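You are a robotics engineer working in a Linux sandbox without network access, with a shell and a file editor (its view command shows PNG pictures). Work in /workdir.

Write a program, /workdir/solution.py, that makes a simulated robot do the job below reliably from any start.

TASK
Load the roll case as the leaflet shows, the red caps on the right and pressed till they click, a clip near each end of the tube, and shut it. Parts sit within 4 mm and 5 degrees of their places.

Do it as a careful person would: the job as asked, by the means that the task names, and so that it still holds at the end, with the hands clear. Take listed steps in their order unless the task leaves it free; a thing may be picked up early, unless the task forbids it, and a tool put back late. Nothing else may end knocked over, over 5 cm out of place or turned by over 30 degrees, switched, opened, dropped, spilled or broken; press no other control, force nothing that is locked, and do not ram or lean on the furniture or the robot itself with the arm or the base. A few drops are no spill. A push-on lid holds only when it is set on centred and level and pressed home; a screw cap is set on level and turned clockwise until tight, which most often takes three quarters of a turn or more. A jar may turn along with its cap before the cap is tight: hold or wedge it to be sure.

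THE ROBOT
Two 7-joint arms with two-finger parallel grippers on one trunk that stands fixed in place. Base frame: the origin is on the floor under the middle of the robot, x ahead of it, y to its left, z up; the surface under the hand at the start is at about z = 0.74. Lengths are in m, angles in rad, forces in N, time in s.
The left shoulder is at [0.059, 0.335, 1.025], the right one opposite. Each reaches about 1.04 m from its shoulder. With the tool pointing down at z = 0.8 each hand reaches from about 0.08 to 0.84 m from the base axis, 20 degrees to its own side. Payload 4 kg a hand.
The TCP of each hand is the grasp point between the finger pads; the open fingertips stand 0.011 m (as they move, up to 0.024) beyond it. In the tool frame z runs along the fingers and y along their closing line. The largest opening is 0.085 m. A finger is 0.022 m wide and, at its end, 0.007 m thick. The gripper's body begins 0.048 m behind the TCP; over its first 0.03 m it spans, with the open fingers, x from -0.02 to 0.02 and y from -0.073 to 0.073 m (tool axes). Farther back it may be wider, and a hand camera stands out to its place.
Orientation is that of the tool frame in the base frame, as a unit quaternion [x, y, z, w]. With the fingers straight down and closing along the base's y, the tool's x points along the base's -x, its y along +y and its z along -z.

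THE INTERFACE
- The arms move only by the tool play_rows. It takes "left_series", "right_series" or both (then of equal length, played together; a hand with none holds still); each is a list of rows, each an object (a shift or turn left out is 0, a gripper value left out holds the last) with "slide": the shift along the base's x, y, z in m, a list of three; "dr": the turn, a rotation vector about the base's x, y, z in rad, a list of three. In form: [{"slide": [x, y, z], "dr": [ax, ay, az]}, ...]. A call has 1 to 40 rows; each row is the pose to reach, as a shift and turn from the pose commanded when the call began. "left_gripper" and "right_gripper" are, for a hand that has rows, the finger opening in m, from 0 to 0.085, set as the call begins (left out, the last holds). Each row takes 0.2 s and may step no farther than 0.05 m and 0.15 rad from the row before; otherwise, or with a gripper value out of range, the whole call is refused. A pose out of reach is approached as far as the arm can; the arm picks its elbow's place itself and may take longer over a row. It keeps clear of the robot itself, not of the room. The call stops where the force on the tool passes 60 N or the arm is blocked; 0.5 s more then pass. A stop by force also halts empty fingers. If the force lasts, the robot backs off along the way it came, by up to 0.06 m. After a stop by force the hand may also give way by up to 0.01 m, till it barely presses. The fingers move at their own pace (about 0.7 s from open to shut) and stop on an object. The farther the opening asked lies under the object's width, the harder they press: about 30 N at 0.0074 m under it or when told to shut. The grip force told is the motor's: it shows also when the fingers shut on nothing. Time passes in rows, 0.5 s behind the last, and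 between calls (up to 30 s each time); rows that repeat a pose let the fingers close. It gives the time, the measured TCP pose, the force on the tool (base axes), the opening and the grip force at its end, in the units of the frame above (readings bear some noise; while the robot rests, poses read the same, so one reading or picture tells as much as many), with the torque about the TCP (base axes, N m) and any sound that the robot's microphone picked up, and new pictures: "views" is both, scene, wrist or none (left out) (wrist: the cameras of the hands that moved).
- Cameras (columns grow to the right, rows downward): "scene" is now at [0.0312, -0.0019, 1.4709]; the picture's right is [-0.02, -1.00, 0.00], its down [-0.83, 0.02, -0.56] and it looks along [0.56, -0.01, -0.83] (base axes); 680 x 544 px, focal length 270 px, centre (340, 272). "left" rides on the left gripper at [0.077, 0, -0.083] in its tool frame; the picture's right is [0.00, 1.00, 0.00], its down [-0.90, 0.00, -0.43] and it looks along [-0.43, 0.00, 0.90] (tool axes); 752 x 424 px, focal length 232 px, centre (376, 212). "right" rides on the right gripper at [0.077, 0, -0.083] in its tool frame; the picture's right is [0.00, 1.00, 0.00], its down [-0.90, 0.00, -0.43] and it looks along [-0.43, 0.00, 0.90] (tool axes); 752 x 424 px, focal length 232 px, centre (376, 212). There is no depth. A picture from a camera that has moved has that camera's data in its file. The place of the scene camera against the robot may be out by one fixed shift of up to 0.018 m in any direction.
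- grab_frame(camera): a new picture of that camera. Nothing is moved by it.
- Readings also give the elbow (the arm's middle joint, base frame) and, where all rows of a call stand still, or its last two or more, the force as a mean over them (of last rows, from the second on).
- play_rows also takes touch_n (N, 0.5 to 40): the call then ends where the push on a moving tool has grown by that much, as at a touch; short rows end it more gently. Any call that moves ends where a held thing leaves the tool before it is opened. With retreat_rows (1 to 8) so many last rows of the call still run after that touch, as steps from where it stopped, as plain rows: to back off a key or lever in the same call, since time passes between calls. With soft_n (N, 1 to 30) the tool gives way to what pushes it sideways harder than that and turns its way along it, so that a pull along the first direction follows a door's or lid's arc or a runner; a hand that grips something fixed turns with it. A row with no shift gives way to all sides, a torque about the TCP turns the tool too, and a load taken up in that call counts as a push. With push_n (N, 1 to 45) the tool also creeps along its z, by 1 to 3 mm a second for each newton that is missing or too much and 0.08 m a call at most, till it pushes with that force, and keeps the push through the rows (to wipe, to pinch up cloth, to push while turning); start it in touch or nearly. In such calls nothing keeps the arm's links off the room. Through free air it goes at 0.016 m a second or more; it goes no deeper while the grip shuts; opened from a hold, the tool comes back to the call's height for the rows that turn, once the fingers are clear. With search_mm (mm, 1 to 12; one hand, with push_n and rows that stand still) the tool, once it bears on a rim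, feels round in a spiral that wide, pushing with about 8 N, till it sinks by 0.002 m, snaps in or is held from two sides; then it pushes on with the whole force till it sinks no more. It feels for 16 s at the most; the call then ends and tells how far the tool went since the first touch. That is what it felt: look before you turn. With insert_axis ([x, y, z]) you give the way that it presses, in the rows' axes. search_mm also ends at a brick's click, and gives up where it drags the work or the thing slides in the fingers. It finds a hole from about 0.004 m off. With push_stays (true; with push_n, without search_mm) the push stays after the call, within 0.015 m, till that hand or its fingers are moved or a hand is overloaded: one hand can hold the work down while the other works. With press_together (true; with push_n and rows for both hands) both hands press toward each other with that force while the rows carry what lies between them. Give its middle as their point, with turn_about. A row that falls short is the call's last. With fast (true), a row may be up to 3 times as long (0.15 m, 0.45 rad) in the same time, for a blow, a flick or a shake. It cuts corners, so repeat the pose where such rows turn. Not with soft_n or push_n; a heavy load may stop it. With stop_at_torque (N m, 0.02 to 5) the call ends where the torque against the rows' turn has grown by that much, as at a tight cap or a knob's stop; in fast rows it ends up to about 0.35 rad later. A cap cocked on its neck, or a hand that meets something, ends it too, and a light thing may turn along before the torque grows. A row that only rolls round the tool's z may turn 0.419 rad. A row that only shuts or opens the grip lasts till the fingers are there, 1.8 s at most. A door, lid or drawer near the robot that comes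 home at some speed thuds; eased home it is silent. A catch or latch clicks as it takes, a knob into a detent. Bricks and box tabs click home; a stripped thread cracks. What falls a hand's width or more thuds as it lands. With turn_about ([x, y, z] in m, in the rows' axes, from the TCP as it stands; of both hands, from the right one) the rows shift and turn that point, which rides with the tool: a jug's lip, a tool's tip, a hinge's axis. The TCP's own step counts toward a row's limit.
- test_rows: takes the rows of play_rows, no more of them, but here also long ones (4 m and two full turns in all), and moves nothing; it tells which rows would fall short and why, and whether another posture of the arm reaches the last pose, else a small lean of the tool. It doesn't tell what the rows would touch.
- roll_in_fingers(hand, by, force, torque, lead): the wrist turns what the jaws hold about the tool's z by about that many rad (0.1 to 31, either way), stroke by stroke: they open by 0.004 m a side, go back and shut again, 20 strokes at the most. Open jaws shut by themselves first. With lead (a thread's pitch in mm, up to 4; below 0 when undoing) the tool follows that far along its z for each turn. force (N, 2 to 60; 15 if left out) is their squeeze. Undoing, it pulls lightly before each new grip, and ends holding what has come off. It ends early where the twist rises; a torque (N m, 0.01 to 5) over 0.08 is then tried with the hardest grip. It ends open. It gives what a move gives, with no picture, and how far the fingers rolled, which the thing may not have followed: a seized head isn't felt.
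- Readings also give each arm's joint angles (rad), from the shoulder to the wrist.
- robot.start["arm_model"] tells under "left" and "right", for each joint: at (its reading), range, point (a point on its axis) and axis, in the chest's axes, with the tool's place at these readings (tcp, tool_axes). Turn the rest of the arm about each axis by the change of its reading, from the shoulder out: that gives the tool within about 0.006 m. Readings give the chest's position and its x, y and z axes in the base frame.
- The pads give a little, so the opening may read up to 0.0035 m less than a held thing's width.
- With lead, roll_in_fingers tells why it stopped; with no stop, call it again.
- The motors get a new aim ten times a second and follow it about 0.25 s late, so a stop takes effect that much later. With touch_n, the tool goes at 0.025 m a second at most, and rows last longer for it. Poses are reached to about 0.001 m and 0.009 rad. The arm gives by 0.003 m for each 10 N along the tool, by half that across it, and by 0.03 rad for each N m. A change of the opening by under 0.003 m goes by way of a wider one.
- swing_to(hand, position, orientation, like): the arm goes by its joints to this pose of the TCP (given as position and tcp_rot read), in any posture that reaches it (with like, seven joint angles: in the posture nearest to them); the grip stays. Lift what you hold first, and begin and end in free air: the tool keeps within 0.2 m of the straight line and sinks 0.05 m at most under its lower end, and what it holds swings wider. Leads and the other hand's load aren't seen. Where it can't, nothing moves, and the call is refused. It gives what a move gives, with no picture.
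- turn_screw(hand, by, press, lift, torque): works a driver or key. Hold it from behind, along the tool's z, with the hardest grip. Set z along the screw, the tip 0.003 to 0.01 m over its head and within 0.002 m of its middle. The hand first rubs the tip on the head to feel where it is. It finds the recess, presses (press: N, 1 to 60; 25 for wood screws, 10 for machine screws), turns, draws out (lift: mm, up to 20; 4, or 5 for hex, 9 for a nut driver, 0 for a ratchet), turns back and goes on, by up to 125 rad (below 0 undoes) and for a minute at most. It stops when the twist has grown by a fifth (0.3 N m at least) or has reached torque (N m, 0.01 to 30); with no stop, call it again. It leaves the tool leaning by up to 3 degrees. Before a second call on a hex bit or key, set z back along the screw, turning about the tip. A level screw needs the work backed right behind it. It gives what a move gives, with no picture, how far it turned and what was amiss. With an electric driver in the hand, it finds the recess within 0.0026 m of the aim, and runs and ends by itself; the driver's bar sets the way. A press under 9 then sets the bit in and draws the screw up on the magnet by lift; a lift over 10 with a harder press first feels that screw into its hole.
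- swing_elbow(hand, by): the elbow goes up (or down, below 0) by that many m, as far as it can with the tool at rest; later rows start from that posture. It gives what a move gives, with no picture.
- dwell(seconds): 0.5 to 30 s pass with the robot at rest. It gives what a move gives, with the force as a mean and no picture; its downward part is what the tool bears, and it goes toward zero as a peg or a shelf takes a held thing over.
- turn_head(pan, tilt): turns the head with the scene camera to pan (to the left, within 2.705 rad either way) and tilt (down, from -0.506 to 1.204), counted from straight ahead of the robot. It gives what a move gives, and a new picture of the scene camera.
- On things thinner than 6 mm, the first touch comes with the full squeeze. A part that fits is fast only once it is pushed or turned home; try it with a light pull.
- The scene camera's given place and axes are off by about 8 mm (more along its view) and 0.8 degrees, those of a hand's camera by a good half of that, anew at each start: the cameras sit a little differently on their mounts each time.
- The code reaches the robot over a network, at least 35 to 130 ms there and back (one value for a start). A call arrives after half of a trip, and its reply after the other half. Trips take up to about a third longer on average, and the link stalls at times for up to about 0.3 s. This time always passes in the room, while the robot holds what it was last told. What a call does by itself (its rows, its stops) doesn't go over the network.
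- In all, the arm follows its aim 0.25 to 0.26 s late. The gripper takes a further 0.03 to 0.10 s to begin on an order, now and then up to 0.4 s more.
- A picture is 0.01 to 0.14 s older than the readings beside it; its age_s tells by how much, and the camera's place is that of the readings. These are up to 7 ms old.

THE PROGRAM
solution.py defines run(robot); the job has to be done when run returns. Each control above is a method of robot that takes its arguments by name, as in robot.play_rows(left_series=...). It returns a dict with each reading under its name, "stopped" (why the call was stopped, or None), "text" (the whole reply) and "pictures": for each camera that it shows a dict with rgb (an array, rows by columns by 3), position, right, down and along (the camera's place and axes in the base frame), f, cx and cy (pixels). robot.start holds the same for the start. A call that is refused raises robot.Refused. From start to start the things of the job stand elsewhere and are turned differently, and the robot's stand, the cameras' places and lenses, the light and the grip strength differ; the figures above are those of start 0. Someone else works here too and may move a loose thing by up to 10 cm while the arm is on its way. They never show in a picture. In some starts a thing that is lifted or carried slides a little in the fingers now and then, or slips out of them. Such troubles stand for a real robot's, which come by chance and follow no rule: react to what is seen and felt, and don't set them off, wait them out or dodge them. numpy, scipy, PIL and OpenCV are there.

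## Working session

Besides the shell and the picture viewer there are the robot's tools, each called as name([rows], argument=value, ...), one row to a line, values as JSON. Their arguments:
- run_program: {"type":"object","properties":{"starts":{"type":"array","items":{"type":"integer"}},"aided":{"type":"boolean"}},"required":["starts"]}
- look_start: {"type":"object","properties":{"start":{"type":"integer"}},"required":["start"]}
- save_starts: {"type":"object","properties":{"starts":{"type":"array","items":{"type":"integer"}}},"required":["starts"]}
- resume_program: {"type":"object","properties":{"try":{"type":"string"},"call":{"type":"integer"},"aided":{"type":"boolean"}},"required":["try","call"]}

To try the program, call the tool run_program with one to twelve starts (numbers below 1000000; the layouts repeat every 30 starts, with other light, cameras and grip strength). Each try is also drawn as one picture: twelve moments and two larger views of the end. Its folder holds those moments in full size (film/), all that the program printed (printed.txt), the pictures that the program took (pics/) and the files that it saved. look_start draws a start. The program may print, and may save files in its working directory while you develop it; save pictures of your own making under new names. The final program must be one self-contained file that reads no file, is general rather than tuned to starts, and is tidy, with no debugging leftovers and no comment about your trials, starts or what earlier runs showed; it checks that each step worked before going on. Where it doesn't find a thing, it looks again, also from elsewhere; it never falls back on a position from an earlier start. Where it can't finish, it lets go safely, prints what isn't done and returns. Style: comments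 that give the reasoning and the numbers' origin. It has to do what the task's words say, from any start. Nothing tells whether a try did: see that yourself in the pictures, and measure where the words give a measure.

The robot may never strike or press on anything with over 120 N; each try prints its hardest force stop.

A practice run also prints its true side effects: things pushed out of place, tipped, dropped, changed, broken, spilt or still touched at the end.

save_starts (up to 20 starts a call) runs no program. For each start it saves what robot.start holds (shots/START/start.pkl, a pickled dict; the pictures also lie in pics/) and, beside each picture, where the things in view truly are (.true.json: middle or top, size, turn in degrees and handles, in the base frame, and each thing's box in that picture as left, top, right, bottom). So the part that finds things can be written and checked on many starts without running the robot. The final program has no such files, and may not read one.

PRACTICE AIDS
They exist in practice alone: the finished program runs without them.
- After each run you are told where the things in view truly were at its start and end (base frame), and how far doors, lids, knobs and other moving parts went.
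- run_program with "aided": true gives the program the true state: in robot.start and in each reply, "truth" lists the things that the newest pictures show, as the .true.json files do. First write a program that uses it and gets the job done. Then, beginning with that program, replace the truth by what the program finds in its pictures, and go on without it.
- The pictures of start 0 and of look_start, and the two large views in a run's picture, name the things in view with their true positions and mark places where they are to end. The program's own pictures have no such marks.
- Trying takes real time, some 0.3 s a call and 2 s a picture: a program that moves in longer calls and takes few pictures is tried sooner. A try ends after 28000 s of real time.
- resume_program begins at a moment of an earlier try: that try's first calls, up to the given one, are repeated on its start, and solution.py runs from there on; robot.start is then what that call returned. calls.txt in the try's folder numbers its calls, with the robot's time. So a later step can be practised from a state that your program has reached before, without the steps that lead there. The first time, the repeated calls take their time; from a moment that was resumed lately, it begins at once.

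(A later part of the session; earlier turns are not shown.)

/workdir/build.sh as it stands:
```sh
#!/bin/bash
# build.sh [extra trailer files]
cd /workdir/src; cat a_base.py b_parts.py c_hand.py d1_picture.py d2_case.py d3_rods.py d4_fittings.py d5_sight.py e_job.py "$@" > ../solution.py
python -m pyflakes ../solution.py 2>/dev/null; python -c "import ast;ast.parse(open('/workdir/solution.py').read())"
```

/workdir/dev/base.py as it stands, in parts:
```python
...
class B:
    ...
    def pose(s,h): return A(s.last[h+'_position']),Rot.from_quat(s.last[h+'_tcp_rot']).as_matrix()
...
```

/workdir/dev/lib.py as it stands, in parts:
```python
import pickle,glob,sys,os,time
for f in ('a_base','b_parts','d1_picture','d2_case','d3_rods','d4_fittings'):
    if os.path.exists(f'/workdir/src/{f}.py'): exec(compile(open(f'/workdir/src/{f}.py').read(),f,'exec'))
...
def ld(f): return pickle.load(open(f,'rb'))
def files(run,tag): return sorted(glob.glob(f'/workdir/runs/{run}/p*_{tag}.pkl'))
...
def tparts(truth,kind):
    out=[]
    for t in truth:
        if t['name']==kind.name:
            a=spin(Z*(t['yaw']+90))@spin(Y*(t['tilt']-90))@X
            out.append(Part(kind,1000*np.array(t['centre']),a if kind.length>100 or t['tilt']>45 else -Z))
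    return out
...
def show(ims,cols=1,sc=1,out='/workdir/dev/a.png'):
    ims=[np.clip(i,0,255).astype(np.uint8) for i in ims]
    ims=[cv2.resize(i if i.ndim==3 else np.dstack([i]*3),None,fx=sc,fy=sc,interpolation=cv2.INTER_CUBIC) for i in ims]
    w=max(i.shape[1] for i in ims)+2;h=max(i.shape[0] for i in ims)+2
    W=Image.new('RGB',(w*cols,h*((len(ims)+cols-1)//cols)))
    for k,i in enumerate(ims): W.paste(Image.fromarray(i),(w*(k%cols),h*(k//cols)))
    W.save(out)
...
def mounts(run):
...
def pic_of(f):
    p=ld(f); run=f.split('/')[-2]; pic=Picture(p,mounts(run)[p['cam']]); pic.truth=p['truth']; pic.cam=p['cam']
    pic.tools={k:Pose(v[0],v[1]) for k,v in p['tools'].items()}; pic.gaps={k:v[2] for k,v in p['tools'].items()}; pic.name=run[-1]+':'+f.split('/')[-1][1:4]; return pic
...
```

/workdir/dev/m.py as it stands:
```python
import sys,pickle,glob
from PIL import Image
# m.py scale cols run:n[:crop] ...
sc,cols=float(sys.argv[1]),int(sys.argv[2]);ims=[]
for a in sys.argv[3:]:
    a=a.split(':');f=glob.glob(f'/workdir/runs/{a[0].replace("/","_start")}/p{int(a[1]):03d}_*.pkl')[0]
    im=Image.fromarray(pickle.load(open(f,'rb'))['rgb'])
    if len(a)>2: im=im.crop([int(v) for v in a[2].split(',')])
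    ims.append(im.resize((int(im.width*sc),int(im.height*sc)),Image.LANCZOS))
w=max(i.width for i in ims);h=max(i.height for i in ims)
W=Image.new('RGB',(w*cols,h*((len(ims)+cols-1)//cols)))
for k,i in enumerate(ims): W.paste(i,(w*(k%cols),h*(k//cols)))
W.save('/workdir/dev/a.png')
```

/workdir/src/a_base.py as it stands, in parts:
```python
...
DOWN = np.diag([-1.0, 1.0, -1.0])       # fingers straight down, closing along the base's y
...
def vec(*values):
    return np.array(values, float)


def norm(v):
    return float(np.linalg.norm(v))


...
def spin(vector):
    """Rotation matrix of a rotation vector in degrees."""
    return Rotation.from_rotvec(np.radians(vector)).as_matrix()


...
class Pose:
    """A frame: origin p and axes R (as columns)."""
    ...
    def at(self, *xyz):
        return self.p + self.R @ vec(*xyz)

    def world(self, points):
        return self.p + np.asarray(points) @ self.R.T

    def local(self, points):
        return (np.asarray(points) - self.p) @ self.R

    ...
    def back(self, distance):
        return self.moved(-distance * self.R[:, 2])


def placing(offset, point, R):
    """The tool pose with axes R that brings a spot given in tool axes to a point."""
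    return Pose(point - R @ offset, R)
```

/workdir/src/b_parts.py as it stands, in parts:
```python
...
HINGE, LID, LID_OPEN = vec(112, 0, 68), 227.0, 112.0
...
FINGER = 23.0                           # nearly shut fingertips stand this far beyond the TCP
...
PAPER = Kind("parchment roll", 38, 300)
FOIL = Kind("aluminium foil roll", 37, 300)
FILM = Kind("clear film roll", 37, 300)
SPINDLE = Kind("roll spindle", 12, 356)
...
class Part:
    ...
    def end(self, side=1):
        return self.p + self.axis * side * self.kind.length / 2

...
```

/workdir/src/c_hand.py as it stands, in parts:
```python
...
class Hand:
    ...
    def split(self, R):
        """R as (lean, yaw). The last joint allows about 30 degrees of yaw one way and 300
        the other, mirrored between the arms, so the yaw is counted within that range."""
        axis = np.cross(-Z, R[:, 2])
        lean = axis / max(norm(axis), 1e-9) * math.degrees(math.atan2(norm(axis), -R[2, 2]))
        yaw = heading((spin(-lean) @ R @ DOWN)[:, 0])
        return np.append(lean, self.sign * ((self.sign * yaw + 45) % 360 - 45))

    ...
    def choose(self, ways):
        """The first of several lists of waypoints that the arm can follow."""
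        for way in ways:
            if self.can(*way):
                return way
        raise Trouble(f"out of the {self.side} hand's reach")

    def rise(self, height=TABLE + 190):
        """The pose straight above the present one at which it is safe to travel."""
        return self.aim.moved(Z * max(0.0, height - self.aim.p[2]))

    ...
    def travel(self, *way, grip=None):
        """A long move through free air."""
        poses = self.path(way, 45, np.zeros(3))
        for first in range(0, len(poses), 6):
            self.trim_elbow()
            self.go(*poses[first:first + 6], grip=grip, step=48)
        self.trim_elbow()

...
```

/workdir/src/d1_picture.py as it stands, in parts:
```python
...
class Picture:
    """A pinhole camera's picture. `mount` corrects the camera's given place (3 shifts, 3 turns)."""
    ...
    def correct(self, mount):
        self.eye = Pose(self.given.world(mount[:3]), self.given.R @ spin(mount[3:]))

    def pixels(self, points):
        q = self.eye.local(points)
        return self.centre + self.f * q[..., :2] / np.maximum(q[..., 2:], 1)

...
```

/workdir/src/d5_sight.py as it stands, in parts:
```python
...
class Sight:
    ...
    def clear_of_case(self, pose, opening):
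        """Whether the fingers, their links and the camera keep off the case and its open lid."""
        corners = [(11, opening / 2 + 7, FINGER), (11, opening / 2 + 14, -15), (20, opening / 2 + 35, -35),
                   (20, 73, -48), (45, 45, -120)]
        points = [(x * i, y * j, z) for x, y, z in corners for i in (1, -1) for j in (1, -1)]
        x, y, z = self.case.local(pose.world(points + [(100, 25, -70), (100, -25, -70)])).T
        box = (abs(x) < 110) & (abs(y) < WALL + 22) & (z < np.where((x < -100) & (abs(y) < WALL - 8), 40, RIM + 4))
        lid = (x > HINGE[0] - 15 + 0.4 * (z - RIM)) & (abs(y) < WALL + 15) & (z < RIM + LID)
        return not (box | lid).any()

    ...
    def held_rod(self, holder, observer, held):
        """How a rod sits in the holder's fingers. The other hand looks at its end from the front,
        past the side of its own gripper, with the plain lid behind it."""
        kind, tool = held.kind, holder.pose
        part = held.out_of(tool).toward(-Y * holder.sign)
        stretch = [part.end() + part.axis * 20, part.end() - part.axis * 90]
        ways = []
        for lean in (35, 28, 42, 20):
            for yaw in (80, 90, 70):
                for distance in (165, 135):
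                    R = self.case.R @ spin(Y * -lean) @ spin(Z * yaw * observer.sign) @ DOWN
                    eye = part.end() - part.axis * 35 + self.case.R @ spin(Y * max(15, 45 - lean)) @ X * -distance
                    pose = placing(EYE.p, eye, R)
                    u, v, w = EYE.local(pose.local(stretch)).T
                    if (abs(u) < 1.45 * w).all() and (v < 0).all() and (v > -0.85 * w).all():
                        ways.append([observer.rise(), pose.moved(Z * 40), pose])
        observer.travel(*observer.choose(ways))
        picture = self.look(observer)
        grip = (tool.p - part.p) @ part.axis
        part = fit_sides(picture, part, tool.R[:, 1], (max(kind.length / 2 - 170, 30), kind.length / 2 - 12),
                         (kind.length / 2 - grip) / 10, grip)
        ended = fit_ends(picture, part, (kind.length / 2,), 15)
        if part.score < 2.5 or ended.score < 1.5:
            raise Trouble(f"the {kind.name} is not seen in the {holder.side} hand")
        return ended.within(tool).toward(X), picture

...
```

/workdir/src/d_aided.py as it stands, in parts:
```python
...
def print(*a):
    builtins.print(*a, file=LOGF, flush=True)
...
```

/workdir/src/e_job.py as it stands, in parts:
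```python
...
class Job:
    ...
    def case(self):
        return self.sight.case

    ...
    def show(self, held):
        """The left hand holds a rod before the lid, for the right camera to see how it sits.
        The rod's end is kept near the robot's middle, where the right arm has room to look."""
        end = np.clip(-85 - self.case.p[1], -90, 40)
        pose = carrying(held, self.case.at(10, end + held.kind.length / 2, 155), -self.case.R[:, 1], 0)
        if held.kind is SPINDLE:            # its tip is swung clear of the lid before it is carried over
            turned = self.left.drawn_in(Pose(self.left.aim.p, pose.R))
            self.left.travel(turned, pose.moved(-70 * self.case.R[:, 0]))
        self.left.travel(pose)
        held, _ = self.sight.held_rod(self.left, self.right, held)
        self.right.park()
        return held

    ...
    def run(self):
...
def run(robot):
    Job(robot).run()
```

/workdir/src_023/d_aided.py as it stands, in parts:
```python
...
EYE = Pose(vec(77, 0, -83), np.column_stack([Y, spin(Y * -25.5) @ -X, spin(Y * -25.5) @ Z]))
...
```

run_program(starts=[6], aided=true)

```text
start 6: the program ran to its end; ended at 189 s after 147 calls; force stops 0; side effects: none; picture: runs/025_start6/film.png
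truly, at the start (base frame, m): roll case middle [0.534, -0.045, 0.774], turned -94.0 degrees; clear film roll middle [0.5, 0.25, 0.762], turned -90.0 degrees; aluminium foil roll middle [0.5, 0.18, 0.762], turned -90.0 degrees; parchment roll middle [0.5, 0.32, 0.763], turned -90.0 degrees; roll spindle middle [0.523, -0.319, 0.764], turned -101.0 degrees; roll spindle middle [0.513, -0.366, 0.764], turned -101.0 degrees; roll spindle middle [0.504, -0.414, 0.764], turned -101.0 degrees; guide tube middle [0.495, -0.461, 0.764], turned -101.0 degrees; guide clip middle [0.344, 0.106, 0.755], turned 6.0 degrees; guide clip middle [0.344, -0.028, 0.759], turned -86.0 degrees; spindle cap middle [0.347, -0.078, 0.754], turned 94.0 degrees; spindle cap middle [0.35, -0.126, 0.754], turned 94.0 degrees; spindle cap middle [0.334, -0.179, 0.754], turned 168.0 degrees; spindle tray middle [0.509, -0.39, 0.752], turned -101.0 degrees; roll case lid middle [0.692, -0.055, 0.917], turned to 112.0 degrees (shut 0.0, open 112.0); roll tray middle [0.5, 0.25, 0.745], turned -90.0 degrees
truly, at the end (base frame, m): roll case middle [0.534, -0.045, 0.774], turned -94.0 degrees; clear film roll middle [0.5, 0.25, 0.763], turned -90.0 degrees; aluminium foil roll middle [0.5, 0.18, 0.763], turned -90.0 degrees; parchment roll middle [0.503, 0.322, 0.763], turned -90.0 degrees; roll spindle middle [0.523, -0.319, 0.764], turned -101.0 degrees; roll spindle middle [0.513, -0.366, 0.764], turned -101.0 degrees; roll spindle middle [0.504, -0.414, 0.764], turned -101.0 degrees; guide tube middle [0.495, -0.461, 0.764], turned -101.0 degrees; guide clip middle [0.344, 0.106, 0.755], turned 6.0 degrees; guide clip middle [0.344, -0.028, 0.759], turned -86.0 degrees; spindle cap middle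 [0.347, -0.078, 0.754], turned 94.0 degrees; spindle cap middle [0.35, -0.126, 0.754], turned 94.0 degrees; spindle cap middle [0.334, -0.179, 0.754], turned 168.0 degrees; red tea towel middle [0.408, -0.802, 0.758]; spindle tray middle [0.509, -0.39, 0.752], turned -101.0 degrees; blue dish cloth middle [0.64, -0.797, 0.759]
truly, parts that move: roll case lid turns from 0 (shut) to 112 (open) degrees: 112 at the start, 112 to 112 on the way, 112 at the end
out of the right hand's reach; trying again
out of the right hand's reach; trying again
out of the right hand's reach
Traceback (most recent call last):
  File "solution.py", line 1249, in run
    _run(ST['spy'])
    ~~~~^^^^^^^^^^^
  File "solution.py", line 1165, in run
    Job(robot).run()
    ~~~~~~~~~~~~~~^^
  File "solution.py", line 1153, in run
    self.attempt(self.lay_roll, kind, x)
    ~~~~~~~~~~~~^^^^^^^^^^^^^^^^^^^^^^^^
  File "solution.py", line 1146, in attempt
    raise Trouble("three tries failed")
<run_path>.Trouble: three tries failed
```

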